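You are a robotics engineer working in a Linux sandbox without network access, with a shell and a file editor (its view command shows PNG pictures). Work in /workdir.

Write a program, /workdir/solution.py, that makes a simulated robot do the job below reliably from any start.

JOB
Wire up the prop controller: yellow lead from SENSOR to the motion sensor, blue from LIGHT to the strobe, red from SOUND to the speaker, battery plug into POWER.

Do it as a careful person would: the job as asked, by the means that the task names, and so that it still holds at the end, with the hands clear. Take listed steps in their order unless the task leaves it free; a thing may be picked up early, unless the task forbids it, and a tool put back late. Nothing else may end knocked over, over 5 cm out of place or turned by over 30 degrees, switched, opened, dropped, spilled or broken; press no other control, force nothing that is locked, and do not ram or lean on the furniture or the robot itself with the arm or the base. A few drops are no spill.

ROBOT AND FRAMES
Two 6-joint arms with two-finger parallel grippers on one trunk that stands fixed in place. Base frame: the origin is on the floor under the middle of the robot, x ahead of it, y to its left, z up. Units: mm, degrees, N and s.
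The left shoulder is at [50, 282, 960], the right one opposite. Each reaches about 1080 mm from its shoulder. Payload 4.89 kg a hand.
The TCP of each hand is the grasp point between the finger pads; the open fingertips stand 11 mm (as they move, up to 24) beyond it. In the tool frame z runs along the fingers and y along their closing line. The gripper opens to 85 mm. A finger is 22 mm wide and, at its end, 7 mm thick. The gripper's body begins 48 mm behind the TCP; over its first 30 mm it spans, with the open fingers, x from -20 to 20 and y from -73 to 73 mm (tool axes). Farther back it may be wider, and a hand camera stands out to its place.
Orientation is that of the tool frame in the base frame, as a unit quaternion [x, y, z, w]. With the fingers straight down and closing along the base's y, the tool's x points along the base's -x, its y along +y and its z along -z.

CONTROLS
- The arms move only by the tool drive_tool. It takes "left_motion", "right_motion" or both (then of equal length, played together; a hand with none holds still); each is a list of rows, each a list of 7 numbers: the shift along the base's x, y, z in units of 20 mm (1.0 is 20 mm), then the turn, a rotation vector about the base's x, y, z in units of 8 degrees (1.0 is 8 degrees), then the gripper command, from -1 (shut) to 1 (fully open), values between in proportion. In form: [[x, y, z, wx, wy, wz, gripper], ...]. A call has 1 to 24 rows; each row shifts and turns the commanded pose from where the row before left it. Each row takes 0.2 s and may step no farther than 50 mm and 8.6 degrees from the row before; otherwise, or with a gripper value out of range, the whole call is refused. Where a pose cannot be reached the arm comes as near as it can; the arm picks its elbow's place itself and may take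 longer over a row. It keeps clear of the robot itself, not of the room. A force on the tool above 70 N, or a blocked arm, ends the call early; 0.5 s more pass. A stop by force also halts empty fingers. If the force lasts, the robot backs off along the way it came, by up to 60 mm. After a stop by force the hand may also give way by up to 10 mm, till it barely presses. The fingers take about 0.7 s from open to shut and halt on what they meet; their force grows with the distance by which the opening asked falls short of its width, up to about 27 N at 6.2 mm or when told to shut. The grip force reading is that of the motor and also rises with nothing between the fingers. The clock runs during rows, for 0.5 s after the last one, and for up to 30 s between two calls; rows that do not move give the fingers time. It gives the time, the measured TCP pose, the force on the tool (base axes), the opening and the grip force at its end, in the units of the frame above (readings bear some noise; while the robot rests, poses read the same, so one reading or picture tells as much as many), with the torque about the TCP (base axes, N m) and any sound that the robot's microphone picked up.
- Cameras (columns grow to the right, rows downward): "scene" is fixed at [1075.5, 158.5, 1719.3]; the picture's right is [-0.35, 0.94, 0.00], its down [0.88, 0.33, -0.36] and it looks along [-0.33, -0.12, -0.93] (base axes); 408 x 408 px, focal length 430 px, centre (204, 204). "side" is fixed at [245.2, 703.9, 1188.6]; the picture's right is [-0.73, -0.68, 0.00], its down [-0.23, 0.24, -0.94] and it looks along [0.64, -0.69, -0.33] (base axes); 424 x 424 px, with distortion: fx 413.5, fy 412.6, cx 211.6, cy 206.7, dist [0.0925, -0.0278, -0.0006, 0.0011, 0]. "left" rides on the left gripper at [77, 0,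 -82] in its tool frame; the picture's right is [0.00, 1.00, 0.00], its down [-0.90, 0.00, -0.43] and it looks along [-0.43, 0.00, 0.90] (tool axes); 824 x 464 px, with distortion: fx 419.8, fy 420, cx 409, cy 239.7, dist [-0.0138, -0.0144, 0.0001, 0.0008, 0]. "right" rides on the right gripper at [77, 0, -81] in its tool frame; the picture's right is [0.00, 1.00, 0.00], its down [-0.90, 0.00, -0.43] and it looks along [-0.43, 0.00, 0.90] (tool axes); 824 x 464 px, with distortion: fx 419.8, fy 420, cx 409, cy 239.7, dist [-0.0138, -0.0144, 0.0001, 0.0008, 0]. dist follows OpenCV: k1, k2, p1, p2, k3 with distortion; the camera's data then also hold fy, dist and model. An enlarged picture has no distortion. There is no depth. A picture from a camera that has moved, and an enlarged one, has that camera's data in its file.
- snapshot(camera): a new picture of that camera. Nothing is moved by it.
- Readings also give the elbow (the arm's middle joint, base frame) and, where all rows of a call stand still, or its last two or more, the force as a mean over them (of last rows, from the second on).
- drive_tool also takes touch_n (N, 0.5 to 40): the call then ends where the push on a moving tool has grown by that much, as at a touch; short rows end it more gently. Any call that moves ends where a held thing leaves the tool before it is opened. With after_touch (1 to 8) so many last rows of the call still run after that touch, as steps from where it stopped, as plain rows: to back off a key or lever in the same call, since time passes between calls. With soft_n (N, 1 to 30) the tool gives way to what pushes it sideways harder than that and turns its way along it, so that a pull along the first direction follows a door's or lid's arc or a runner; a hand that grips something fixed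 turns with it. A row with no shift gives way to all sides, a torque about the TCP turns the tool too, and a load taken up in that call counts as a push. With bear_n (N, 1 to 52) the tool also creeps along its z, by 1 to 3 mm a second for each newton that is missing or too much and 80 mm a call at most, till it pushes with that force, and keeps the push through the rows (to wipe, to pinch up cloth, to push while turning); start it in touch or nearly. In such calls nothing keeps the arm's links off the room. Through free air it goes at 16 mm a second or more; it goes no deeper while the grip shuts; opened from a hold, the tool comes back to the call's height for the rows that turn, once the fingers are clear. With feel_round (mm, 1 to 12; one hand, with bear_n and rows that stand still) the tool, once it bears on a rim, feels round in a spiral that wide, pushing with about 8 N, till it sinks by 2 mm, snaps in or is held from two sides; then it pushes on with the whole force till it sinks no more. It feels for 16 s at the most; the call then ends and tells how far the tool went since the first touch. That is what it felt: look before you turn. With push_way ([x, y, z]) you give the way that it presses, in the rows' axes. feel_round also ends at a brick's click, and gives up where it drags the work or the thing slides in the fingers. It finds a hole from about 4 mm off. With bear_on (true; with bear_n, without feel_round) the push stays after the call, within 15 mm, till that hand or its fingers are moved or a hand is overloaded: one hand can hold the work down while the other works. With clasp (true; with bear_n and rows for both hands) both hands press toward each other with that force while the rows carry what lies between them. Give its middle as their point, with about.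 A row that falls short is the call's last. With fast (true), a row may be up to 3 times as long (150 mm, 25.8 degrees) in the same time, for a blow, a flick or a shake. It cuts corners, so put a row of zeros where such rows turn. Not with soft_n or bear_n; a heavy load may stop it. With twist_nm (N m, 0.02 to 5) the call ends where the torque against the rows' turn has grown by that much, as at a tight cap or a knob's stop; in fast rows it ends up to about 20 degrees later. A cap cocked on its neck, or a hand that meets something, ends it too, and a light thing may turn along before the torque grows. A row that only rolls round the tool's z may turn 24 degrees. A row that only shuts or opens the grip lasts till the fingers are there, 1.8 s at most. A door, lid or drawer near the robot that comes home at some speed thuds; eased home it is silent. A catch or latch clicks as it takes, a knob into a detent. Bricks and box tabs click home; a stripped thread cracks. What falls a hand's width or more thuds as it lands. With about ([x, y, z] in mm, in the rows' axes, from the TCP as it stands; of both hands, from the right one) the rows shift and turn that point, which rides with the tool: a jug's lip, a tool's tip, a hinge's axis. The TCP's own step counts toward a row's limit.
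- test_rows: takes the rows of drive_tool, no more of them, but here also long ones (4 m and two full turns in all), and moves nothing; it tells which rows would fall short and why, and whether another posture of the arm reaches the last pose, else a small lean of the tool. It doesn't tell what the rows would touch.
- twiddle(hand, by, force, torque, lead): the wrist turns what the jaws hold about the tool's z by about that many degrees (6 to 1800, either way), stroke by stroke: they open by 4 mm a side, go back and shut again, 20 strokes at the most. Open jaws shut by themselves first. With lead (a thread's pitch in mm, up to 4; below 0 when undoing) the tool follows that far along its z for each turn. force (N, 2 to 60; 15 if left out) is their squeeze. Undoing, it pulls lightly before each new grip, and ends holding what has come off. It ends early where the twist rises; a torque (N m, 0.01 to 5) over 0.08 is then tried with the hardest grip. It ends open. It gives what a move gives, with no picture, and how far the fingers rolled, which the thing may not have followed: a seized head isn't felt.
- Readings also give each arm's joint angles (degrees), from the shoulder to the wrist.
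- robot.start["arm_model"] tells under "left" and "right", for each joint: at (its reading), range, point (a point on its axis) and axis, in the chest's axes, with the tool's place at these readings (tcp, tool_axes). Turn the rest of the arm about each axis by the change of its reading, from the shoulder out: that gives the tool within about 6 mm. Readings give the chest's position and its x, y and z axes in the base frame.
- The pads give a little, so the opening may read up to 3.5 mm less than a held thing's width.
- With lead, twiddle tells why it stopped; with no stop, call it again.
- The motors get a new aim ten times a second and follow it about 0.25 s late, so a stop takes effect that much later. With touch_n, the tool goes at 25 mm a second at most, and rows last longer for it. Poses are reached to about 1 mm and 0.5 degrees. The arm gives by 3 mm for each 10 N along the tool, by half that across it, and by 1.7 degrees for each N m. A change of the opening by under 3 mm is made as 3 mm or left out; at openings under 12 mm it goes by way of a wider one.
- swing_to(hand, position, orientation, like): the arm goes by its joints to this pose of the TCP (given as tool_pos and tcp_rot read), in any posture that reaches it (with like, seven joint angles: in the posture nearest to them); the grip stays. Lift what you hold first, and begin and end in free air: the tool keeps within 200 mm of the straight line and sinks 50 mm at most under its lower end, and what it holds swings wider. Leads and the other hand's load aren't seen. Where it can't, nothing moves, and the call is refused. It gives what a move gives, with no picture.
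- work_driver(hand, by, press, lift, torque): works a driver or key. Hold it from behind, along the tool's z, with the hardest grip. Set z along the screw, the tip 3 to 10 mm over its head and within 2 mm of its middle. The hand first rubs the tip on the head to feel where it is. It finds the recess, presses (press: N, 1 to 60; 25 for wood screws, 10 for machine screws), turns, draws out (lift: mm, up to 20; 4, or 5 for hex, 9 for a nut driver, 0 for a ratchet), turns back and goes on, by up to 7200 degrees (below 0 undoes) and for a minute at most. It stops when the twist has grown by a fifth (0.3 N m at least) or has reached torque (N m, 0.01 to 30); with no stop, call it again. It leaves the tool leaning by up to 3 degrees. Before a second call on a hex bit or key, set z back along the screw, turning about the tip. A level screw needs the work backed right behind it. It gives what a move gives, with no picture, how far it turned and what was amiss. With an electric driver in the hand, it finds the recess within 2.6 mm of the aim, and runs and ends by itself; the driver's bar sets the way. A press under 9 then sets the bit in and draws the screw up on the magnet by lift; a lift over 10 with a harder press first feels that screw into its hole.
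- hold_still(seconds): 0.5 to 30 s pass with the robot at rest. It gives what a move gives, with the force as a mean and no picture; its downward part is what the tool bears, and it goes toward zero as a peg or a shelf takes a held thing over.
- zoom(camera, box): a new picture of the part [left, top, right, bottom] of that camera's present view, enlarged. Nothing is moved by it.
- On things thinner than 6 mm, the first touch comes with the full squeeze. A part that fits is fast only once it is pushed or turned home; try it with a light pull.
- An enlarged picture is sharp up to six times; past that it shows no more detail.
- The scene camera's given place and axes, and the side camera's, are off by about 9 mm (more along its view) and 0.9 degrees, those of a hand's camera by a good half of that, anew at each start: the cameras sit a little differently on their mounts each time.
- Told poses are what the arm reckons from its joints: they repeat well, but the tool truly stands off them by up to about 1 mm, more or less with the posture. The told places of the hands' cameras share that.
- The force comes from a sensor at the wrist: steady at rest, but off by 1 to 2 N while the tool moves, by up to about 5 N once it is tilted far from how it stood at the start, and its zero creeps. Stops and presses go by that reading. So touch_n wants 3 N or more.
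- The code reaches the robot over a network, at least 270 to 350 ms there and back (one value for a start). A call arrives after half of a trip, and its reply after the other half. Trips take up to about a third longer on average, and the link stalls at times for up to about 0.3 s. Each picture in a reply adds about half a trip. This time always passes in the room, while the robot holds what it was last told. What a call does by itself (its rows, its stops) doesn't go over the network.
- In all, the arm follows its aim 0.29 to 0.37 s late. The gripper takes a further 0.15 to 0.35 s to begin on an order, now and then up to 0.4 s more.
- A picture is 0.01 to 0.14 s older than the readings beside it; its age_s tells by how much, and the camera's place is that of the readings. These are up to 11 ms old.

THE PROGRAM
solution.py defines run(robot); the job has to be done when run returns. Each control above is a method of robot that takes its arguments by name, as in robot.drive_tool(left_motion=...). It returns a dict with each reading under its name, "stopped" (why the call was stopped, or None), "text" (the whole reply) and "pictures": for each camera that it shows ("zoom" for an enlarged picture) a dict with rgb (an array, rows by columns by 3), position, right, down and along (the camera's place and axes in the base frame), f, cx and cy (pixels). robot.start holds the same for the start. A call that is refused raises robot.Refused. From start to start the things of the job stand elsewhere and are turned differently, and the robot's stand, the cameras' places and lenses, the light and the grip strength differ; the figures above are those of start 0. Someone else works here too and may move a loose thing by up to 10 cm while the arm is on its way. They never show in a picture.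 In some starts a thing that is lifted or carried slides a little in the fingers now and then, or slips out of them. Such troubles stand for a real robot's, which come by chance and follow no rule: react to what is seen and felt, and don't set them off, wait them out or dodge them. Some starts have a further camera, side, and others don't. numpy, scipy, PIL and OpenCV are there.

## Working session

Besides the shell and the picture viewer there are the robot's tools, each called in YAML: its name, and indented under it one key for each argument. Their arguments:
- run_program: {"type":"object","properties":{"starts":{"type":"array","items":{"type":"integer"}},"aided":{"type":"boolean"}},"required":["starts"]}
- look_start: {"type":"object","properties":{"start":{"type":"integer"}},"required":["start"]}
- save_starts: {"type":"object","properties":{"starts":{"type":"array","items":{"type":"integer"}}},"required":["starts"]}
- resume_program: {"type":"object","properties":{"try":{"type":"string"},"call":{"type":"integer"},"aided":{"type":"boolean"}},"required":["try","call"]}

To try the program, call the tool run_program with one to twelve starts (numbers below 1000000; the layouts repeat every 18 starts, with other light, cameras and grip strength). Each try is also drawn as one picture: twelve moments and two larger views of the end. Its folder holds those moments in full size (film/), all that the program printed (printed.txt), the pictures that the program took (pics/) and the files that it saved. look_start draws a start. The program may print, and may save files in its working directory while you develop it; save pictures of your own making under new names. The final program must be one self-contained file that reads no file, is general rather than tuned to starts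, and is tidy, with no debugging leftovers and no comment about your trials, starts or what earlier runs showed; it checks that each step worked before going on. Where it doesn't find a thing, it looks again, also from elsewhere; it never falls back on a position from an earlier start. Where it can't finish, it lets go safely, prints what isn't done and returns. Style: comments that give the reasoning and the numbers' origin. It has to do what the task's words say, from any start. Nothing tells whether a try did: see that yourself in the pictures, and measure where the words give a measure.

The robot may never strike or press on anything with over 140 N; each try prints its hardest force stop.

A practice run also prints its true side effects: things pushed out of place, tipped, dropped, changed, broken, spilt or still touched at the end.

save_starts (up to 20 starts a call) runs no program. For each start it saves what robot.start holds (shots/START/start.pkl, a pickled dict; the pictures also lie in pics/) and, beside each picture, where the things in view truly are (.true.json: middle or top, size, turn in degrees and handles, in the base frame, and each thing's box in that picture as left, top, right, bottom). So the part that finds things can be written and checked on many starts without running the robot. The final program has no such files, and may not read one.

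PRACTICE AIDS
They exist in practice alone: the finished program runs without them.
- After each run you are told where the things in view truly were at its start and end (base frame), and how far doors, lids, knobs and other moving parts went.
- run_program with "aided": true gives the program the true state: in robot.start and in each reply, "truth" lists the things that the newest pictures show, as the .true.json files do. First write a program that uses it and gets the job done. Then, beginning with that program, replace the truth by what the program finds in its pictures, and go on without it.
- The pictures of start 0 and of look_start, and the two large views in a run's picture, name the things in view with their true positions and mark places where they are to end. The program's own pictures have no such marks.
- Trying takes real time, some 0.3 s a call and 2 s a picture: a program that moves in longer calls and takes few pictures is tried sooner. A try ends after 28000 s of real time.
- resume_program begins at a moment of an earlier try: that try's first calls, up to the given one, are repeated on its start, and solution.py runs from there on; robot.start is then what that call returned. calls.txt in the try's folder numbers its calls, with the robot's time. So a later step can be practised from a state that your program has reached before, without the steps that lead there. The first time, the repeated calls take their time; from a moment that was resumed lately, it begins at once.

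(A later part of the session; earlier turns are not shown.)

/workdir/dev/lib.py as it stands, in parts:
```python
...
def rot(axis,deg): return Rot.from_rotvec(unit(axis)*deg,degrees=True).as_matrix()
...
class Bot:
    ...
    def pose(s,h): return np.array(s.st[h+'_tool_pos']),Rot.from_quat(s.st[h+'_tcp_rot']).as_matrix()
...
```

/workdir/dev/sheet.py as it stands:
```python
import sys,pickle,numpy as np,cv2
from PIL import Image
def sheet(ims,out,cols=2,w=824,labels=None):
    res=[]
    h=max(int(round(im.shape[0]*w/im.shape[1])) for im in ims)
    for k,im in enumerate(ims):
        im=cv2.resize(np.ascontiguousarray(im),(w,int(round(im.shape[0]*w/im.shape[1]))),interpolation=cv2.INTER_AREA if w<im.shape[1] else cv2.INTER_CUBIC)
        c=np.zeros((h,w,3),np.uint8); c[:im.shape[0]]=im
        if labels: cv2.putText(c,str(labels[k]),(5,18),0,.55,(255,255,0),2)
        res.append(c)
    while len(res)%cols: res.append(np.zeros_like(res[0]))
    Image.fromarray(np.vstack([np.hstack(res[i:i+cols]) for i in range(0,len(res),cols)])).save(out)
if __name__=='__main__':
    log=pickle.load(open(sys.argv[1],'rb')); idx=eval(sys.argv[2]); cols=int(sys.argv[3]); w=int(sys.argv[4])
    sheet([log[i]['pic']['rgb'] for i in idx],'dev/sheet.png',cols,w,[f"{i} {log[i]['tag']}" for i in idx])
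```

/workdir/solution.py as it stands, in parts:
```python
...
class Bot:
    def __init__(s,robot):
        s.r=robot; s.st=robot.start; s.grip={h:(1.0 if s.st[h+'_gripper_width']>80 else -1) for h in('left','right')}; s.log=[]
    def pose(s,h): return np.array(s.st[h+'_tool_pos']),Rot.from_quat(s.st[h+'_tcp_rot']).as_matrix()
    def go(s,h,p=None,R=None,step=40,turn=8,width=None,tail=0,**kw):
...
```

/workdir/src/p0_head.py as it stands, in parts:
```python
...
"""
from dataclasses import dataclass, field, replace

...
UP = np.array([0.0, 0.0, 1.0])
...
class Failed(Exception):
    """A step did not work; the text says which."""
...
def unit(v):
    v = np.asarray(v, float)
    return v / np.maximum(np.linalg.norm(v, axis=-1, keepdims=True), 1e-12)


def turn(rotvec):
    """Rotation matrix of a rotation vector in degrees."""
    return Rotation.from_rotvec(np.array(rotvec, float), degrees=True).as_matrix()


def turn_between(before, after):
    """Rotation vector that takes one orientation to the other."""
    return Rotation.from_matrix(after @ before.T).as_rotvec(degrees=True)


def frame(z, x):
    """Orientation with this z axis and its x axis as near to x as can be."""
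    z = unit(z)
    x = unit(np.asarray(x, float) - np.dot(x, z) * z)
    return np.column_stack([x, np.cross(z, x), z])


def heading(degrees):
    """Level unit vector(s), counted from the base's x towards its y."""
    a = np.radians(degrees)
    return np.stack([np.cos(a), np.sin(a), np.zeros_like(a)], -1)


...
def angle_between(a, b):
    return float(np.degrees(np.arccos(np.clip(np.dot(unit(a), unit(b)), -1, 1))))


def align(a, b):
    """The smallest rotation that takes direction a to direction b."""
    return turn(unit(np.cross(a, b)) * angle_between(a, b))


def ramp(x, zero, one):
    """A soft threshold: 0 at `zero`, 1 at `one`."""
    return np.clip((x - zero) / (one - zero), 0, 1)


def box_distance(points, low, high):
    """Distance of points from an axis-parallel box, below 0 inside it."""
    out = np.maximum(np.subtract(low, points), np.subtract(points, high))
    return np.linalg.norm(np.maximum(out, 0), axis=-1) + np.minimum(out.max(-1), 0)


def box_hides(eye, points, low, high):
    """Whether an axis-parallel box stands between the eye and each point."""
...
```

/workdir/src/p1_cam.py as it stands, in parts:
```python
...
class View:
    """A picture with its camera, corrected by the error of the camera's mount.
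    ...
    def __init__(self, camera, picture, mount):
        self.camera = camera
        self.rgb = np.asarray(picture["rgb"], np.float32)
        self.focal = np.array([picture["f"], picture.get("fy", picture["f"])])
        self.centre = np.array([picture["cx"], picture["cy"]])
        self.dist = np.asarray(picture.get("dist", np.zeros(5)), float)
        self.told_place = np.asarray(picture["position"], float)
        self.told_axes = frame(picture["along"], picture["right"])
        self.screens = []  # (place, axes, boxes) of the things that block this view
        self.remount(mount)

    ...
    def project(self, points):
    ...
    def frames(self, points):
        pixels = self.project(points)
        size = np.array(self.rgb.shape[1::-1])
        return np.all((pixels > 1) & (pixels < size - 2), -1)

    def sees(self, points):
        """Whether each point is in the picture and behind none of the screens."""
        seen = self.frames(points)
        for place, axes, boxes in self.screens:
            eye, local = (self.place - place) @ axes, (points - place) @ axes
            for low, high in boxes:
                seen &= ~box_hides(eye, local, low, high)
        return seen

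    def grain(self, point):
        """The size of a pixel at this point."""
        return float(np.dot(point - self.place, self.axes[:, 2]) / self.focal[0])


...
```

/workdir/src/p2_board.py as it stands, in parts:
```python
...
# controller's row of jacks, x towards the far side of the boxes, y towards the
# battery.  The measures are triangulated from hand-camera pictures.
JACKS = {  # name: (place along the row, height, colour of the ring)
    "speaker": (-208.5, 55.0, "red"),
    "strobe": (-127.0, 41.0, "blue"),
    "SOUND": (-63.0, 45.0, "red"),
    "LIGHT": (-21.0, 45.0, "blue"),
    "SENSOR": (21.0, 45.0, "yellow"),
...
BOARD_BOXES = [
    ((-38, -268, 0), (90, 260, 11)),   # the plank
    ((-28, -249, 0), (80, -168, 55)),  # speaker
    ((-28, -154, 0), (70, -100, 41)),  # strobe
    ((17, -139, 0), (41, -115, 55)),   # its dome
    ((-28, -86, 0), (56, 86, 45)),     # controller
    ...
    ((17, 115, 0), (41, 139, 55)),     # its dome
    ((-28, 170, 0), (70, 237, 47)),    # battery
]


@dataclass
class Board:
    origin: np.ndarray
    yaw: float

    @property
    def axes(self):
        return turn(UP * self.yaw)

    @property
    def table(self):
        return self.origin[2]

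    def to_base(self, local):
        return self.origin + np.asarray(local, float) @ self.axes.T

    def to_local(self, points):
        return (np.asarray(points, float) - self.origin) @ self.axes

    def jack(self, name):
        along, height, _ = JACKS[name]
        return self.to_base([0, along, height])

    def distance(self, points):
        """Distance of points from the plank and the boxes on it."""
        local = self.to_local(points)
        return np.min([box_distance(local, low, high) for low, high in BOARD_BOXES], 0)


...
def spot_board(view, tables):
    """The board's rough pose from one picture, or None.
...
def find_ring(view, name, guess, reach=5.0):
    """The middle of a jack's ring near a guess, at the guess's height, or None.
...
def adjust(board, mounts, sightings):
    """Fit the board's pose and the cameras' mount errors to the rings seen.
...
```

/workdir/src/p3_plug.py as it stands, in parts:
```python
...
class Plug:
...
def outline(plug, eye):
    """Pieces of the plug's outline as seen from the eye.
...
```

View /workdir/runs/004_start0/film/09_36s.png

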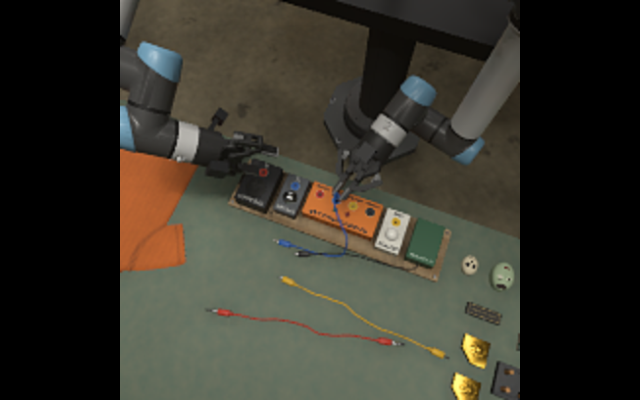

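```bash
cd /workdir; python3 - <<'E'
import re
s=open('src/p0_head.py').read()
s=s.replace('''    z = unit(z)
    x = unit(np.asarray(x, float) - np.dot(x, z) * z)
    return np.column_stack([x, np.cross(z, x), z])
''','''    z, x = np.broadcast_arrays(unit(z), x)
    x = unit(x - dot(x, z)[..., None] * z)
    return np.stack([x, np.cross(z, x), z], -1)
''')
s=s.replace('''def turn(rotvec):''','''def dot(a, b):
    return np.sum(a * b, -1)


def length(v):
    return np.linalg.norm(v, axis=-1)


def combinations(*choices):
    """One array per list of choices; together they run through all combinations."""
    return [a.ravel() for a in np.meshgrid(*choices, indexing="ij")]


def turn(rotvec):''')
s=s.replace('''    return Rotation.from_matrix(after @ before.T).as_rotvec(degrees=True)''','''    return Rotation.from_matrix(after @ np.swapaxes(before, -1, -2)).as_rotvec(degrees=True)''')
s=s.replace('''def align(a, b):
    """The smallest rotation that takes direction a to direction b."""
    return turn(unit(np.cross(a, b)) * angle_between(a, b))
''','''def align(a, b):
    """Rotation vector of the smallest turn that takes direction a to direction b."""
    return unit(np.cross(a, b)) * angle_between(a, b)
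''')
s=s.replace('''    return np.linalg.norm(np.maximum(out, 0), axis=-1) + np.minimum(out.max(-1), 0)''','''    return length(np.maximum(out, 0)) + np.minimum(out.max(-1), 0)''')
s=s.replace("from dataclasses import dataclass, field, replace","from collections import namedtuple\nfrom dataclasses import dataclass, field, replace")
open('src/p0_head.py','w').write(s)

s=open('src/p1_cam.py').read()
s=s.replace('''        seen = self.frames(points)
        for place, axes, boxes in self.screens:
            eye, local = (self.place - place) @ axes, (points - place) @ axes
            for low, high in boxes:
                seen &= ~box_hides(eye, local, low, high)
        return seen
''','''        seen = self.frames(points)
        for place, axes, boxes in self.screens:
            seen &= ~hidden(self.place, points, place, axes, boxes)
        return seen
''')
open('src/p1_cam.py','w').write(s)

s=open('src/p0_head.py').read()
s=s.rstrip('\n')+'''


def hidden(eye, points, place, axes, boxes):
    """Whether any of the boxes, given in a frame of their own, hides each point."""
    eye, points = (eye - place) @ axes, (points - place) @ axes
    middle = points.reshape(-1, 3).mean(0)
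    spread = np.abs(points - middle).reshape(-1, 3).max(0)
    result = np.zeros(points.shape[:-1], bool)
    for low, high in boxes:
        if box_hides(eye, middle, low - spread, high + spread):  # else it is far from them all
            result |= box_hides(eye, points, low, high)
    return result


'''
open('src/p0_head.py','w').write(s)

s=open('src/p2_board.py').read()
s=s.replace('''    ((-28, 170, 0), (70, 237, 47)),    # battery
]
''','''    ((-28, 170, 0), (70, 237, 47)),    # battery
]
BATTERY_OUTLET = (70.0, 203.0, 25.0)  # where the black lead leaves it
TABLE_EDGE = -81.0  # the board is screwed down along the table's near edge
''')
s=s.replace('''    yaw: float

''','''    yaw: float
    seated: set = field(default_factory=set)  # the jacks that hold a plug

''',1)
s=s.replace('''    def distance(self, points):
        """Distance of points from the plank and the boxes on it."""
        local = self.to_local(points)
        return np.min([box_distance(local, low, high) for low, high in BOARD_BOXES], 0)
''','''    def boxes(self, but=None):
        """The plank, the boxes on it and the plugs that stand in the jacks."""
        boxes = list(BOARD_BOXES)
        for name in sorted(self.seated - {but}):
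            y, z, _ = JACKS[name]
            boxes.append(((-8, y - 8, z), (8, y + 8, z + BODY_LENGTH)))
            boxes.append(((-4, y - 4, z), (4, y + 4, z + BODY_LENGTH + 25)))  # sleeve and lead
        return boxes

    def distance(self, points):
        local = self.to_local(points)
        return np.min([box_distance(local, low, high) for low, high in self.boxes()], 0)

    def above_table(self, points, cover=0.0):
        """Distance of points from the table, or from a layer that covers it."""
        local = self.to_local(points)
        return np.maximum(local[..., 2] - cover, TABLE_EDGE - local[..., 0])
''')
open('src/p2_board.py','w').write(s)
E
cat > src/p4_arm.py <<'E'
# ---------------------------------------------------------------- the arms' shape

# The left arm's measures, from robot.start["arm_model"]; the right arm mirrors it.
ARM_BASE = np.array([60.0, 420.0, 960.0])
UPPER_ARM, FOREARM, SIDE_STEP, WRIST_LINK, HAND_LENGTH = 425.0, 392.2, 134.0, 100.0, 242.1
JOINT_RANGES = np.array([(-95, 112), (-90, 164), (-66, 273), (10, 170), (-175, 175)])
FINGERTIP, FINGER_HALF = 24.0, 11.0  # how far the nearly shut fingers reach; half their width
PROPS_HEIGHT = 35.0  # of the things that lie about beside the board
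# Balls that cover the hand (tool frame) and then the arm, and their radii.
HAND_BALLS = np.array([(0, -28, -8), (0, 28, -8), (0, -38, -58), (0, 38, -58), (0, 0, -110),
                       (82, 0, -97)])
BALL_RADII = np.array([32, 32, 42, 42, 55, 24] + [45] * 3 + [50] * 5 + [48] * 5 + [68] * 6)

Posture = namedtuple("Posture", "slack roll balls")


def posture(hand, places, axes):
    """The arm's elbow-up posture at tool poses.

    slack: how far it is from its limits, in mm of reach with a joint's degree
    counted as 3 mm; roll: the last joint's angle; balls: the middles of the
    balls that cover it.
    """
    mirror = np.array([1, 1 if hand == "left" else -1, 1])
    x, z = axes[..., 0] * mirror, axes[..., 2] * mirror
    wrist = places * mirror - HAND_LENGTH * z - ARM_BASE
    aside = np.arcsin(SIDE_STEP / np.maximum(length(wrist[..., :2]), SIDE_STEP))
    ahead = heading(np.degrees(np.arctan2(wrist[..., 1], wrist[..., 0]) + aside))
    normal = np.cross(UP, ahead)  # of the plane in which the arm bends
    link = unit(np.cross(z, normal))
    knuckle = wrist - WRIST_LINK * link
    out, high = dot(knuckle, ahead), knuckle[..., 2]
    reach = np.hypot(out, high)

    def corner(a, b, opposite):
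        return np.arccos(np.clip((a * a + b * b - opposite * opposite) / (2 * a * b), -1, 1))

    lean = np.arctan2(out, high) - corner(UPPER_ARM, reach, FOREARM)
    bend = np.pi - corner(UPPER_ARM, FOREARM, reach)
    pitch = np.pi / 2 + lean + bend - np.arctan2(dot(link, ahead), link[..., 2])
    roll = np.arctan2(-dot(np.cross(link, x), z), -dot(link, x))
    joints = np.degrees(np.stack([lean, bend, pitch, np.arccos(-dot(z, normal)), roll], -1))
    spare = np.minimum(joints - JOINT_RANGES[:, 0], JOINT_RANGES[:, 1] - joints).min(-1)
    slack = np.minimum(UPPER_ARM + FOREARM - reach, 3 * spare)

    elbow = UPPER_ARM * (np.sin(lean)[..., None] * ahead + np.cos(lean)[..., None] * UP)
    fore_end = knuckle + SIDE_STEP * normal
    arm = [wrist + s * z for s in (95, 45, -15)]
    arm += [knuckle + s * link for s in (45, -15)] + [knuckle + s * normal for s in (50, 100, 145)]
    arm += [elbow + s * (fore_end - elbow) for s in np.linspace(0.15, 0.85, 5)]
    arm += [elbow] + [s * elbow - SIDE_STEP * normal for s in np.linspace(0.2, 1, 5)]
    balls = np.concatenate([places[..., None, :] + HAND_BALLS @ np.swapaxes(axes, -1, -2),
                            (np.stack(arm, -2) + ARM_BASE) * mirror], -2)
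    return Posture(slack, joints[..., 4] * mirror[1], balls)


def hand_boxes(opening):
    """Boxes that cover the hand, in the tool frame: four of the fingers, four
    of their linkage, then those of the gripper's body and of the camera."""
    half, w = opening / 2, FINGER_HALF
    tip = FINGERTIP - 13 * ramp(opening, 20, 85) ** 2  # the fingers swing back as they open
    boxes = []
    for x, y, z in ((w, (half, half + 7), (tip - 7, tip)),
                    (w, (half, half + 13), (tip - 37, tip - 7)),
                    (14, (half, half + 36), (tip - 68, tip - 37)),
                    (20, (0, 73), (-80, -44))):
        boxes += [((-x, y[0], z[0]), (x, y[1], z[1])), ((-x, -y[1], z[0]), (x, -y[0], z[1]))]
    return boxes + [((-38, -40, -145), (38, 40, -80)), ((-54, -20, -117), (-28, 20, -80)),
                    ((38, -12, -115), (99, 12, -90))]


def box_edges(low, high, pitch):
    """Points along the edges of a box."""
    lines = [np.linspace(a, b, int((b - a) / pitch) + 2) for a, b in zip(low, high)]
    points = np.column_stack(combinations(*lines))
    return points[((points == low) | (points == high)).sum(1) >= 2]


def clearance(board, hand, places, axes, opening):
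    """The room that hand and arm have at tool poses, less what each part should keep.

    The fingers may come right down to the work; the bulky parts keep some
    millimetres from the board and stay above whatever lies on the table.
    """
    room = []
    for k, (low, high) in enumerate(hand_boxes(opening)):
        pitch, margin, cover = (8, 0, 0) if k < 4 else (20, 3, 0) if k < 6 else (25, 5, PROPS_HEIGHT)
        points = places[..., None, :] + box_edges(low, high, pitch) @ np.swapaxes(axes, -1, -2)
        room.append(np.minimum(board.distance(points), board.above_table(points, cover)).min(-1) - margin)
    arm = slice(len(HAND_BALLS), None)
    balls = posture(hand, places, axes).balls[..., arm, :]
    gaps = np.minimum(board.distance(balls), board.above_table(balls, PROPS_HEIGHT))
    return np.min(room + [(gaps - BALL_RADII[arm] - 8).min(-1)], 0)


def arms_gap(balls, others):
    """The least distance between two arms, given by their balls."""
    gaps = length(balls[..., :, None, :] - others) - BALL_RADII[:, None] - BALL_RADII
    return gaps.min((-1, -2))


def sweep(hand, start, goal, pivot=0.0, count=120):
    """Poses between two, with the point `pivot` along the tool's z going straight.

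    The roll is spread evenly over the last joint's angle, so that the wrist
    takes the way round that its range allows.
    """
    s = np.linspace(0, 1, count)[:, None]
    axes = turn(s * align(start[1][:, 2], goal[1][:, 2])) @ start[1]
    first, last = (place + pivot * rot[:, 2] for place, rot in (start, goal))
    places = first + s * (last - first) - pivot * axes[..., 2]
    rolls = (1 - s) * posture(hand, *start).roll + s * posture(hand, *goal).roll
    return places, axes @ turn((rolls - posture(hand, places, axes).roll[:, None]) * UP)


def paced(places, axes, pace):
    """Those of many close poses that lie one row apart, without the first.

    A row may turn 8.6 degrees; 7 leaves room for the rounding to a pose.
    """
    effort = np.maximum(length(np.diff(places, axis=0)) / pace,
                        length(turn_between(axes[:-1], axes[1:])) / 7)
    effort = np.concatenate([[0], np.cumsum(effort + 1e-9)])
    marks = np.linspace(0, effort[-1], int(effort[-1]) + 2)[1:]
    picks = np.rint(np.interp(marks, effort, np.arange(len(effort)))).astype(int)
    return places[picks], axes[picks]


E
cat > dev/t4.py <<'E'
from load import *
for h,p,q,J in [('left',[709.8,62.2,809.7],[0.15,0.834,-0.096,0.523],[17.5,55.6,0.0,107.3,227.0,87.3,-1.1]),('right',[747.2,-110.9,907.3],[-0.195,0.859,0.466,-0.089],[-0.7,48.6,0.0,63.5,80.0,40.5,-41.4])]:
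    R=Rotation.from_quat(q).as_matrix(); P=posture(h,np.array(p),R); print(P.slack,P.roll,P.balls[-6].round(),J)
    b=Board(np.array([731,76.6,739.7]),0.)
    print('clear',clearance(b,h,np.array(p),R,26))
    if h=='left': L=P
print(arms_gap(L.balls,P.balls))
t=time.time(); print(clearance(b,h,np.tile(p,(1000,1)),np.tile(R,(1000,1,1)),26).shape,time.time()-t)
a=(np.array([600,-200,1050.]),frame(-UP,[-1,0,0])); pl,ax=sweep('right',a,(np.array(p),R)); print(np.abs(ax[0]-a[1]).max(),np.abs(ax[-1]-R).max(),len(paced(pl,ax,40)[0]))
E
python3 dev/t4.py
```

```text
137.7201213379007 1.1399236745033334 [ 395.  314. 1200.] [17.5, 55.6, 0.0, 107.3, 227.0, 87.3, -1.1]
clear 4.639699665183571
91.43737596929073 -41.42409788014986 [ 378. -424. 1241.] [-0.7, 48.6, 0.0, 63.5, 80.0, 40.5, -41.4]
clear 71.3105952153843
128.62670567489437
(1000,) 0.2418820858001709
0.0 3.885780586188048e-16 9
```

```bash
cd /workdir; python3 - <<'E'
s=open('src/p2_board.py').read()
s=s.replace('''    seated: set = field(default_factory=set)  # the jacks that hold a plug
''','''    seated: set = field(default_factory=set)  # the jacks that hold a plug
    wary: bool = False  # whether the room in which their leads arch counts as taken
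''')
s=s.replace('''    def boxes(self, but=None):''','''    def boxes(self):''').replace("sorted(self.seated - {but})","sorted(self.seated)")
s=s.replace('''  # sleeve and lead
''','''  # sleeve and lead
            if self.wary:
                boxes.append(((-10, y - 15, 0), (70, y + 15, z + BODY_LENGTH + 45)))
''')
open('src/p2_board.py','w').write(s)
E
cat > src/p5_rig.py <<'E'
# ---------------------------------------------------------------- moving and looking

def other(hand):
    return "right" if hand == "left" else "left"


class Rig:
    """The robot's hands and cameras, and what is known of the board."""

    def __init__(self, robot):
        self.robot, self.reading = robot, robot.start
        self.board = None
        self.opening = {hand: min(self.width(hand), 85.0) for hand in HANDS}  # as last asked
        self.mounts = {camera: np.zeros(6) for camera in ("scene",) + HANDS}
        self.lenses = {}  # each hand camera's pose in its tool frame
        for hand in HANDS:
            picture, (place, axes) = robot.start["pictures"][hand], self.pose(hand)
            self.lenses[hand] = ((picture["position"] - place) @ axes,
                                 axes.T @ frame(picture["along"], picture["right"]))

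    def pose(self, hand):
        return (np.array(self.reading[hand + "_tool_pos"], float),
                Rotation.from_quat(self.reading[hand + "_tcp_rot"]).as_matrix())

    def force(self, hand):
        return np.array(self.reading[hand + "_force"], float)

    def width(self, hand):
        return float(self.reading[hand + "_gripper_width"])

    def balls(self, hand):
        return posture(hand, *self.pose(hand)).balls

    def drive(self, hand, steps, **options):
        """Play steps (shift, rotation vector), one a row; returns why they stopped, or None."""
        rows = [[*step[:3] / 20, *step[3:] / 8, self.opening[hand] / 42.5 - 1]
                for step in np.array(steps, float)]
        for first in range(0, len(rows), 24):
            self.reading = self.robot.drive_tool(
                **{hand + "_motion": np.array(rows[first:first + 24]).tolist()}, **options)
            if self.reading["stopped"]:
                break
        return self.reading["stopped"]

    def grip(self, hand, opening):
        self.opening[hand] = opening
        self.drive(hand, np.zeros((1, 6)))

    def shift(self, hand, way, pace=15.0, **options):
        count = int(length(way) / pace) + 1
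        return self.drive(hand, [[*way / count, 0, 0, 0]] * count, **options)

    def follow(self, hand, places, axes, pace, **options):
        """Go along close poses, of which the first is the present one."""
        places, axes = (np.concatenate([whole[:1], part])
                        for whole, part in zip((places, axes), paced(places, axes, pace)))
        steps = np.column_stack([np.diff(places, axis=0), turn_between(axes[:-1], axes[1:])])
        return self.drive(hand, steps, **options)

    def move(self, hand, goal, pace=20.0, **options):
        """Go straight to a pose; returns why the move stopped, or None."""
        place, axes = self.pose(hand)
        s = np.linspace(0, 1, 120)[:, None]
        return self.follow(hand, place + s * (goal[0] - place),
                           turn(s * turn_between(axes, goal[1])) @ axes, pace, **options)

    def is_at(self, hand, goal, margin=3.0):
        place, axes = self.pose(hand)
        return length(goal[0] - place) < margin and length(turn_between(axes, goal[1])) < margin

    def room(self, hand, places, axes):
        """How far poses are from the arm's limits, the board, the leads and the other arm."""
        arm = posture(hand, places, axes)
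        return np.min([3 * arm.slack, arms_gap(arm.balls, self.balls(other(hand))) - 15,
                       clearance(replace(self.board, wary=True), hand, places, axes,
                                 self.opening[hand])], 0)

    def route(self, hand, goal):
        """The first of ever wider detours to a pose that has room enough, else the roomiest."""
        start = self.pose(hand)
        enough = min(25, self.room(hand, *start) - 3, self.room(hand, *goal) - 3)
        outward = 1 if hand == "left" else -1
        best, most = None, min(enough, 0) - 10
        for detour in ((0, 0, 0), (-20, 0, 40), (-30, 0, 90), (-80, 0, 160), (-60, 120 * outward, 120),
                       (-160, 160 * outward, 200)):
            stops = [start, (start[0] + detour, start[1]), (goal[0] + detour, goal[1]), goal]
            for pivot in (FINGERTIP, -HAND_LENGTH):
                legs = [sweep(hand, a, b, pivot) for a, b in zip(stops, stops[1:])]
                way = [np.concatenate(part) for part in zip(*legs)]
                room = self.room(hand, *paced(*way, 25)).min()
                if room >= enough:
                    return way
                if room > most:
                    best, most = way, room
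        if best is None:
            raise Failed(f"no free way for the {hand} hand")
        return best

    def travel(self, hand, goal, pace=40.0):
        """Go to a pose through free air, round whatever is in the way."""
        if self.is_at(hand, goal):
            return
        stopped = self.follow(hand, *self.route(hand, goal), pace)
        if not stopped and not self.is_at(hand, goal):
            stopped = self.move(hand, goal)
        if stopped or not self.is_at(hand, goal, 6):
            raise Failed(f"the {hand} hand did not get where it should ({stopped})")

    def screens(self):
        """The board and both hands with their wrists, as things that block a view."""
        wrist = [((-45, -45, -295), (45, 45, -145))]
        screens = [(*self.pose(hand), hand_boxes(self.width(hand)) + wrist) for hand in HANDS]
        if self.board:
            screens.append((self.board.origin, self.board.axes, self.board.boxes()))
        return screens

    def look(self, camera, target=None, span=None):
        """A new view; with a target, enlarged to show about `span` mm around it."""
        if target is None:
            picture = self.robot.snapshot(camera=camera)["pictures"][camera]
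        else:
            picture = dict(self.robot.start["pictures"][camera])
            if camera in HANDS:
                (place, axes), (offset, lens) = self.pose(camera), self.lenses[camera]
                picture.update(position=place + axes @ offset, right=axes @ lens[:, 0],
                               along=axes @ lens[:, 2])
            whole = View(camera, picture, self.mounts[camera])
            size = np.array(whole.rgb.shape[1::-1])
            # Past six times an enlargement shows no more detail.
            box = size * np.clip(span / whole.grain(target) / size[1], 1 / 6, 1)
            corner = np.clip(whole.project(target) - box / 2, 0, size - box)
            picture = self.robot.zoom(camera=camera, box=[int(v) for v in (*corner, *corner + box)])
            picture = picture["pictures"]["zoom"]
        view = View(camera, picture, self.mounts[camera])
        view.screens = self.screens()
        return view

    def camera_poses(self, hand, eyes, target, roll=0.0):
        """For each eye point, a tool pose whose camera looks at the target from there.

        Returns places, axes and costs.  The turn about the line of sight is
        free: the pose should have room, with the last joint near `roll`.
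        """
        offset, lens = self.lenses[hand]
        spins = turn(np.arange(0, 360, 20.0)[:, None] * UP)
        axes = frame(target - eyes, heading(37.0))[:, None] @ spins @ lens.T
        places = eyes[:, None] - axes @ offset
        arm = posture(hand, places, axes)
        room = np.full(arm.slack.shape, -1.0)
        able = arm.slack > 15
        if able.any():
            room[able] = self.room(hand, places[able], axes[able])
        costs = np.where(room > 15, np.abs(arm.roll - roll) / 90 + ramp(room, 60, 15), np.inf)
        rows, picks = np.arange(len(eyes)), costs.argmin(1)
        return places[rows, picks], axes[rows, picks], costs[rows, picks]

    def point_camera(self, hand, eye, target, roll=0.0):
        """Bring a hand's camera as near to an eye point as it can get, looking at the target."""
        offsets = np.column_stack(combinations((0, -50, -100, -170), (-70, 0, 70), (-50, 0, 50)))
        places, axes, costs = self.camera_poses(hand, eye + offsets, target, roll)
        costs = costs + length(offsets) / 80
        if not np.isfinite(costs.min()):
            raise Failed(f"the {hand} camera cannot be pointed at the work")
        self.travel(hand, (places[costs.argmin()], axes[costs.argmin()]))

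    def aside(self, hand):
        """A pose in front of the hand's own shoulder, out of the other's way."""
        return np.array([540.0, 500.0 if hand == "left" else -500.0, 1080.0]), frame(-UP, heading(180.0))

    def calibrate(self):
        """Find the board, and from its rings the error of each hand camera's mount."""
        self.board = self.first_sight()
        sightings = []
        for hand, side in zip(HANDS, (1, -1)):
            self.travel(other(hand), self.aside(other(hand)))
            # A mount's shift and turn can be told apart only from several
            # distances, slants and rolls.
            for eye, roll in (((-80, 60, 380), 0), ((-30, 70, 270), 90), ((-60, -70, 270), -90),
                              ((-170, 190, 230), 0)):
                self.point_camera(hand, self.board.to_base(np.multiply(eye, (1, side, 1))),
                                  self.board.to_base([0, -20, 45]), roll * side)
                view = self.look(hand)
                rough = spot_board(view, [self.board.table]) or self.board
                rings = {name: find_ring(view, name, rough.jack(name), 6) for name in JACKS}
                sightings += [(view, name, view.project(ring))
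                              for name, ring in rings.items() if ring is not None]
                if len(sightings) >= 4:
                    self.board, self.mounts, miss = adjust(rough, self.mounts, sightings)
            if sum(view.camera == hand for view, _, _ in sightings) < 12 or miss > 0.6:
                raise Failed(f"the {hand} camera does not make out the jacks")

    def first_sight(self):
        """The board's rough pose, from the scene camera or else from a hand's."""
        tables = np.arange(660, 830, 20.0)  # the heights at which such a robot can work
        board = spot_board(self.look("scene"), tables)
        for hand in HANDS:
            if board is None:
                board = spot_board(self.look(hand), tables)
            if board is None:
                self.move(hand, self.aside(hand), 40)
                board = spot_board(self.look("scene"), tables) or spot_board(self.look(hand), tables)
        if board is None:
            raise Failed("the controller is not in sight")
        return board


E
cat > dev/wrap.py <<'E'


# ================================================================ DEV ONLY
import pickle, time, traceback
LOG = []
np.set_printoptions(precision=2, suppress=True, linewidth=200)
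_look = Rig.look
def _logged_look(self, camera, target=None, span=None):
    v = _look(self, camera, target, span)
    tag = traceback.extract_stack()[-2].name
    if tag.startswith('<'): tag = traceback.extract_stack()[-3].name
    d = dict(v.__dict__); d['rgb'] = cv2.imencode('.png', v.rgb.astype(np.uint8))[1]
    v.n = len(LOG); d['n'] = v.n
    LOG.append(dict(view=d, tag=tag, t=self.reading['time'], poses={h: self.pose(h) for h in HANDS},
                    board=self.board and (self.board.origin, self.board.yaw, set(self.board.seated)), plugs=[]))
    return v
Rig.look = _logged_look
_fit = fit_plug
def fit_plug(views, plug, *a, **k):
    out = _fit(views, plug, *a, **k)
    for v in views:
        if hasattr(v, 'n'):
            LOG[v.n]['plugs'].append((dict(plug.__dict__), dict(out.__dict__), v.place.copy(), v.axes.copy()))
    return out
_drive = Rig.drive
VERBOSE = [False]
def _logged_drive(self, hand, steps, **o):
    s = _drive(self, hand, steps, **o)
    heard = [l for l in self.reading['text'].split('\n') if l.startswith('heard')]
    CALLS.append((self.reading['time'], hand, np.sum(steps, 0), o, self.pose(hand), self.force(hand), self.width(hand), s, heard, [f.name for f in traceback.extract_stack()[-5:-1]]))
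    if VERBOSE[0] or heard or (s and 'as much as was asked' not in s):
        print(f"   t={self.reading['time']:.0f}", hand, 'd', np.sum(steps, 0)[:3].round(1), o, 'at', self.pose(hand)[0], 'F', self.force(hand), 'w', self.width(hand), s and s[:110], heard)
    return s
CALLS = []
Rig.drive = _logged_drive
def dump():
    pickle.dump(dict(log=LOG, calls=CALLS), open('log.pkl', 'wb'))
E
cat > dev/build.sh <<'E'
#!/bin/bash
# dev build: source parts + logging + an experiment's run()
cd /workdir; cat src/p*.py dev/wrap.py "$@" > solution.py; python3 -m py_compile solution.py
E
chmod +x dev/build.sh
cat > dev/e5.py <<'E'
def run(robot):
    t0=time.time()
    rig=Rig(robot)
    try:
        rig.calibrate()
        print(rig.board, rig.mounts, rig.reading['time'], time.time()-t0)
        for hand,side in zip(HANDS,(1,-1)):
            rig.point_camera(hand, rig.board.to_base([30,200*side,400]), rig.board.to_base([140,140*side,0]))
        for hand in HANDS:
            print(hand, rig.pose(hand)[0]); rig.look(hand)
    finally:
        print(time.time()-t0); dump()
E
dev/build.sh dev/e5.py
```

```text
(no output)
```

run_program:
  starts: [0,3,13]

```text
start 0: the program ran to its end; ended at 64 s after 25 calls; force stops 0; side effects: none; picture: runs/009_start0/film.png
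truly, at the start (base frame, mm): red lead middle [1024.0, 86.0, 743.0]; red plug middle [986.0, 275.0, 747.0], turned 103.0 degrees; red plug middle [1061.0, -102.0, 747.0], turned 106.0 degrees; yellow lead middle [956.0, 196.0, 743.0]; yellow plug middle [969.0, 380.0, 747.0], turned 86.0 degrees; yellow plug middle [943.0, 13.0, 747.0], turned 81.0 degrees; blue lead middle [874.0, 125.0, 743.0]; blue plug middle [884.0, 309.0, 747.0], turned 88.0 degrees; blue plug middle [863.0, -58.0, 747.0], turned 86.0 degrees; black lead middle [845.0, 169.0, 752.0]; black plug middle [877.0, 24.0, 747.0], turned 123.0 degrees; skull crest middle [757.0, 395.0, 751.0], turned -90.0 degrees
truly, at the end (base frame, mm): red lead middle [1024.0, 86.0, 743.0]; red plug middle [986.0, 275.0, 747.0], turned 103.0 degrees; red plug middle [1061.0, -102.0, 747.0], turned 106.0 degrees; yellow lead middle [956.0, 196.0, 743.0]; yellow plug middle [969.0, 380.0, 747.0], turned 86.0 degrees; yellow plug middle [943.0, 13.0, 747.0], turned 81.0 degrees; blue lead middle [874.0, 125.0, 743.0]; blue plug middle [884.0, 309.0, 747.0], turned 88.0 degrees; blue plug middle [863.0, -58.0, 747.0], turned 86.0 degrees; black lead middle [845.0, 169.0, 752.0]; black plug middle [877.0, 24.0, 747.0], turned 123.0 degrees; skull crest middle [757.0, 395.0, 751.0], turned -90.0 degrees; name plate middle [852.0, 450.0, 746.0], turned -90.0 degrees; pale face middle [757.0, 470.0, 756.0], turned -90.0 degrees; gold corner block middle [937.0, 450.0, 751.0], turned -90.0 degrees; dowel middle [954.0, 521.0, 765.0], turned -90.0 degrees
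Board(origin=array([730.67,  75.87, 739.77]), yaw=np.float64(-0.07786712632563088), seated=set(), wary=False) {'scene': array([0., 0., 0., 0., 0., 0.]), 'left': array([ 0.83, -4.08, -2.86, -0.04, -0.23, -0.09]), 'right': array([-2.34, -0.91, -7.97, -0.24,  0.04, -0.07])} 54.7 52.90948939323425
left [ 820.6  264.1 1048.5]
right [ 817.  -129.  1043.4]
60.27903342247009

start 3: the program ran to its end; ended at 66 s after 25 calls; force stops 0; side effects: none; picture: runs/009_start3/film.png
truly, at the start (base frame, mm): red lead middle [988.0, 168.0, 743.0]; red plug middle [982.0, 360.0, 747.0], turned 93.0 degrees; red plug middle [993.0, -24.0, 747.0], turned 97.0 degrees; yellow lead middle [946.0, 114.0, 743.0]; yellow plug middle [942.0, 298.0, 747.0], turned 92.0 degrees; yellow plug middle [950.0, -70.0, 747.0], turned 87.0 degrees; blue lead middle [855.0, 14.0, 743.0]; blue plug middle [832.0, 196.0, 747.0], turned 76.0 degrees; blue plug middle [878.0, -169.0, 747.0], turned 96.0 degrees; black lead middle [832.0, 217.0, 754.0]; black plug middle [832.0, 70.0, 747.0], turned 84.0 degrees; skull crest middle [757.0, 445.0, 751.0], turned -90.0 degrees; pale face middle [757.0, 520.0, 756.0], turned -90.0 degrees; name plate middle [852.0, 500.0, 746.0], turned -90.0 degrees
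truly, at the end (base frame, mm): red lead middle [988.0, 168.0, 743.0]; red plug middle [982.0, 360.0, 747.0], turned 93.0 degrees; red plug middle [993.0, -24.0, 747.0], turned 97.0 degrees; yellow lead middle [946.0, 114.0, 743.0]; yellow plug middle [942.0, 298.0, 747.0], turned 92.0 degrees; yellow plug middle [950.0, -70.0, 747.0], turned 87.0 degrees; blue lead middle [855.0, 14.0, 743.0]; blue plug middle [832.0, 196.0, 747.0], turned 76.0 degrees; blue plug middle [878.0, -169.0, 747.0], turned 96.0 degrees; black lead middle [832.0, 217.0, 754.0]; black plug middle [832.0, 70.0, 747.0], turned 84.0 degrees; skull crest middle [757.0, 445.0, 751.0], turned -90.0 degrees; name plate middle [852.0, 500.0, 746.0], turned -90.0 degrees; pale face middle [757.0, 520.0, 756.0], turned -90.0 degrees; gold corner block middle [937.0, 500.0, 751.0], turned -90.0 degrees; dowel middle [954.0, 571.0, 765.0], turned -90.0 degrees
Board(origin=array([729.13, 124.75, 741.27]), yaw=np.float64(0.0173862923521266), seated=set(), wary=False) {'scene': array([0., 0., 0., 0., 0., 0.]), 'left': array([ -3.55,  -0.13, -13.73,   0.15,   0.12,   0.15]), 'right': array([ 0.24,  7.28,  0.06, -0.7 ,  0.18, -0.5 ])} 57.2 55.42944359779358
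left [ 820.6  315.8 1048.3]
right [ 817.2  -79.3 1044.9]
64.25226283073425

start 13: the program ran to its end; ended at 65 s after 25 calls; force stops 0; side effects: none; picture: runs/009_start13/film.png
truly, at the start (base frame, mm): red lead middle [872.0, 98.0, 744.0]; red plug middle [925.0, 280.0, 747.0], turned 104.0 degrees; red plug middle [790.0, -76.0, 747.0], turned 42.0 degrees; yellow lead middle [932.0, 165.0, 743.0]; yellow plug middle [945.0, 347.0, 747.0], turned 84.0 degrees; yellow plug middle [966.0, -12.0, 747.0], turned 119.0 degrees; blue lead middle [868.0, 91.0, 743.0]; blue plug middle [848.0, 274.0, 747.0], turned 93.0 degrees; blue plug middle [886.0, -92.0, 747.0], turned 90.0 degrees; black lead middle [808.0, 244.0, 746.0]; black plug middle [829.0, 101.0, 747.0], turned 93.0 degrees; skull crest middle [707.0, 445.0, 751.0], turned -90.0 degrees; pale face middle [707.0, 520.0, 756.0], turned -90.0 degrees; name plate middle [802.0, 500.0, 746.0], turned -90.0 degrees; gold corner block middle [887.0, 500.0, 751.0], turned -90.0 degrees; painted portrait middle [762.0, 645.0, 753.0], turned -90.0 degrees
truly, at the end (base frame, mm): red lead middle [872.0, 98.0, 744.0]; red plug middle [925.0, 280.0, 747.0], turned 104.0 degrees; red plug middle [790.0, -76.0, 747.0], turned 42.0 degrees; yellow lead middle [932.0, 165.0, 743.0]; yellow plug middle [945.0, 347.0, 747.0], turned 84.0 degrees; yellow plug middle [966.0, -12.0, 747.0], turned 119.0 degrees; blue lead middle [868.0, 91.0, 743.0]; blue plug middle [848.0, 274.0, 747.0], turned 93.0 degrees; blue plug middle [886.0, -92.0, 747.0], turned 90.0 degrees; black lead middle [808.0, 244.0, 746.0]; black plug middle [829.0, 101.0, 747.0], turned 93.0 degrees; skull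 crest middle [707.0, 445.0, 751.0], turned -90.0 degrees; name plate middle [802.0, 500.0, 746.0], turned -90.0 degrees; pale face middle [707.0, 520.0, 756.0], turned -90.0 degrees; gold corner block middle [887.0, 500.0, 751.0], turned -90.0 degrees; dowel middle [904.0, 571.0, 765.0], turned -90.0 degrees
Board(origin=array([680.77, 124.55, 739.76]), yaw=np.float64(-0.0873716313448666), seated=set(), wary=False) {'scene': array([0., 0., 0., 0., 0., 0.]), 'left': array([-3.9 , -1.58, -2.55,  0.54,  0.06,  0.66]), 'right': array([-2.65,  4.06,  2.48,  0.11,  0.34,  0.46])} 56.1 53.890666484832764
left [ 770.5  314.9 1046.6]
right [ 771.1  -56.5 1047.9]
61.07438588142395
```

```bash
cd /workdir; cat >> dev/load.py <<'E'
def load_run(name):
    D=pickle.load(open(f'/workdir/runs/{name}/log.pkl','rb'))
    for l in D['log']:
        v=View.__new__(View); v.__dict__.update(l['view']); v.rgb=cv2.imdecode(v.rgb,1).astype(np.float32); l['v']=v
        if l['board']: l['b']=Board(*l['board'])
    return D['log'],D['calls']
np.set_printoptions(precision=2,suppress=True,linewidth=200)
E
cat > dev/show.py <<'E'
# python3 dev/show.py RUN "indices" cols w
from load import *
L,C=load_run(sys.argv[1])
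if len(sys.argv)==2:
    print(' '.join(f"{i}:{l['tag']}/{l['v'].camera[0]}@{l['t']:.0f}" for i,l in enumerate(L))); sys.exit()
idx=list(eval(sys.argv[2])); ims=[]
for i in idx:
    v=L[i]['v']; im=np.clip(255*(v.rgb/255)**.8,0,255).astype(np.uint8)
    for g,f,pl,ax in L[i]['plugs'][-1:] if len(sys.argv)<6 else L[i]['plugs']:
        v.place,v.axes=pl,ax; p=Plug(**f)
        local,way,inner,half,on_pin,axes=outline(p,v.place)
        for l,w,h in zip(local,way,half):
            P=p.face+axes@l; d=axes@unit(w)*h*.6
            cv2.line(im,*[tuple((16*v.project(Q)).astype(int).tolist()) for Q in (P-d,P+d)],(0,255,255) if v.sees(P) else (255,0,255),1,cv2.LINE_AA,4)
    ims.append(im)
sheet(ims,'/workdir/dev/sheet.png',int(sys.argv[3]),int(sys.argv[4]),[f"{i} {L[i]['tag']} {L[i]['v'].camera} {L[i]['t']:.0f}s" for i in idx])
E
python3 dev/show.py 009_start13; python3 dev/show.py 009_start13 "[1,2,3,4,9,10]" 2 700
```

```text
0:first_sight/s@0 1:calibrate/l@8 2:calibrate/l@14 3:calibrate/l@23 4:calibrate/l@27 5:calibrate/r@36 6:calibrate/r@42 7:calibrate/r@51 8:calibrate/r@56 9:run/l@63 10:run/r@63
```

View /workdir/dev/sheet.png

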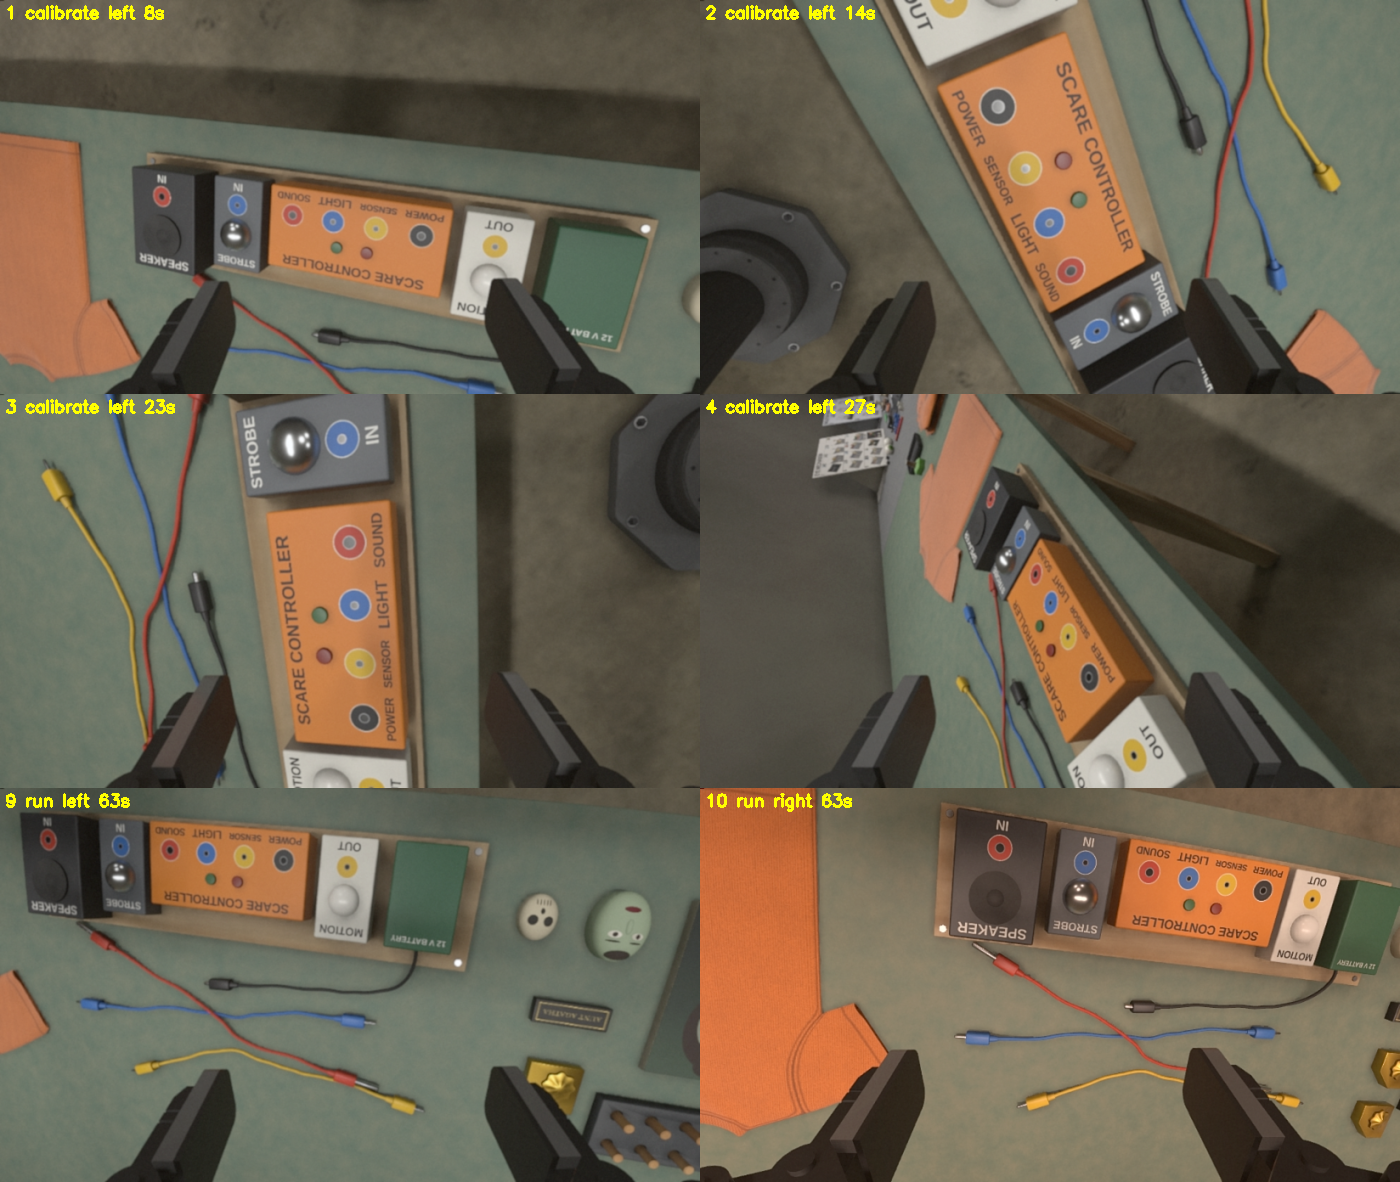

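```bash
cd /workdir; sed -i 's/rig.board.to_base(\[30,200\*side,400\]), rig.board.to_base(\[140,140\*side,0\])/rig.board.to_base([40,190*side,420]), rig.board.to_base([190,110*side,0])/; s/print(rig.board, rig.mounts, rig.reading\[.time.\], time.time()-t0)/print(rig.board.origin, round(rig.board.yaw,2))/; s/print(hand, rig.pose(hand)\[0\]); //' dev/e5.py; dev/build.sh dev/e5.py
```

```text
(no output)
```

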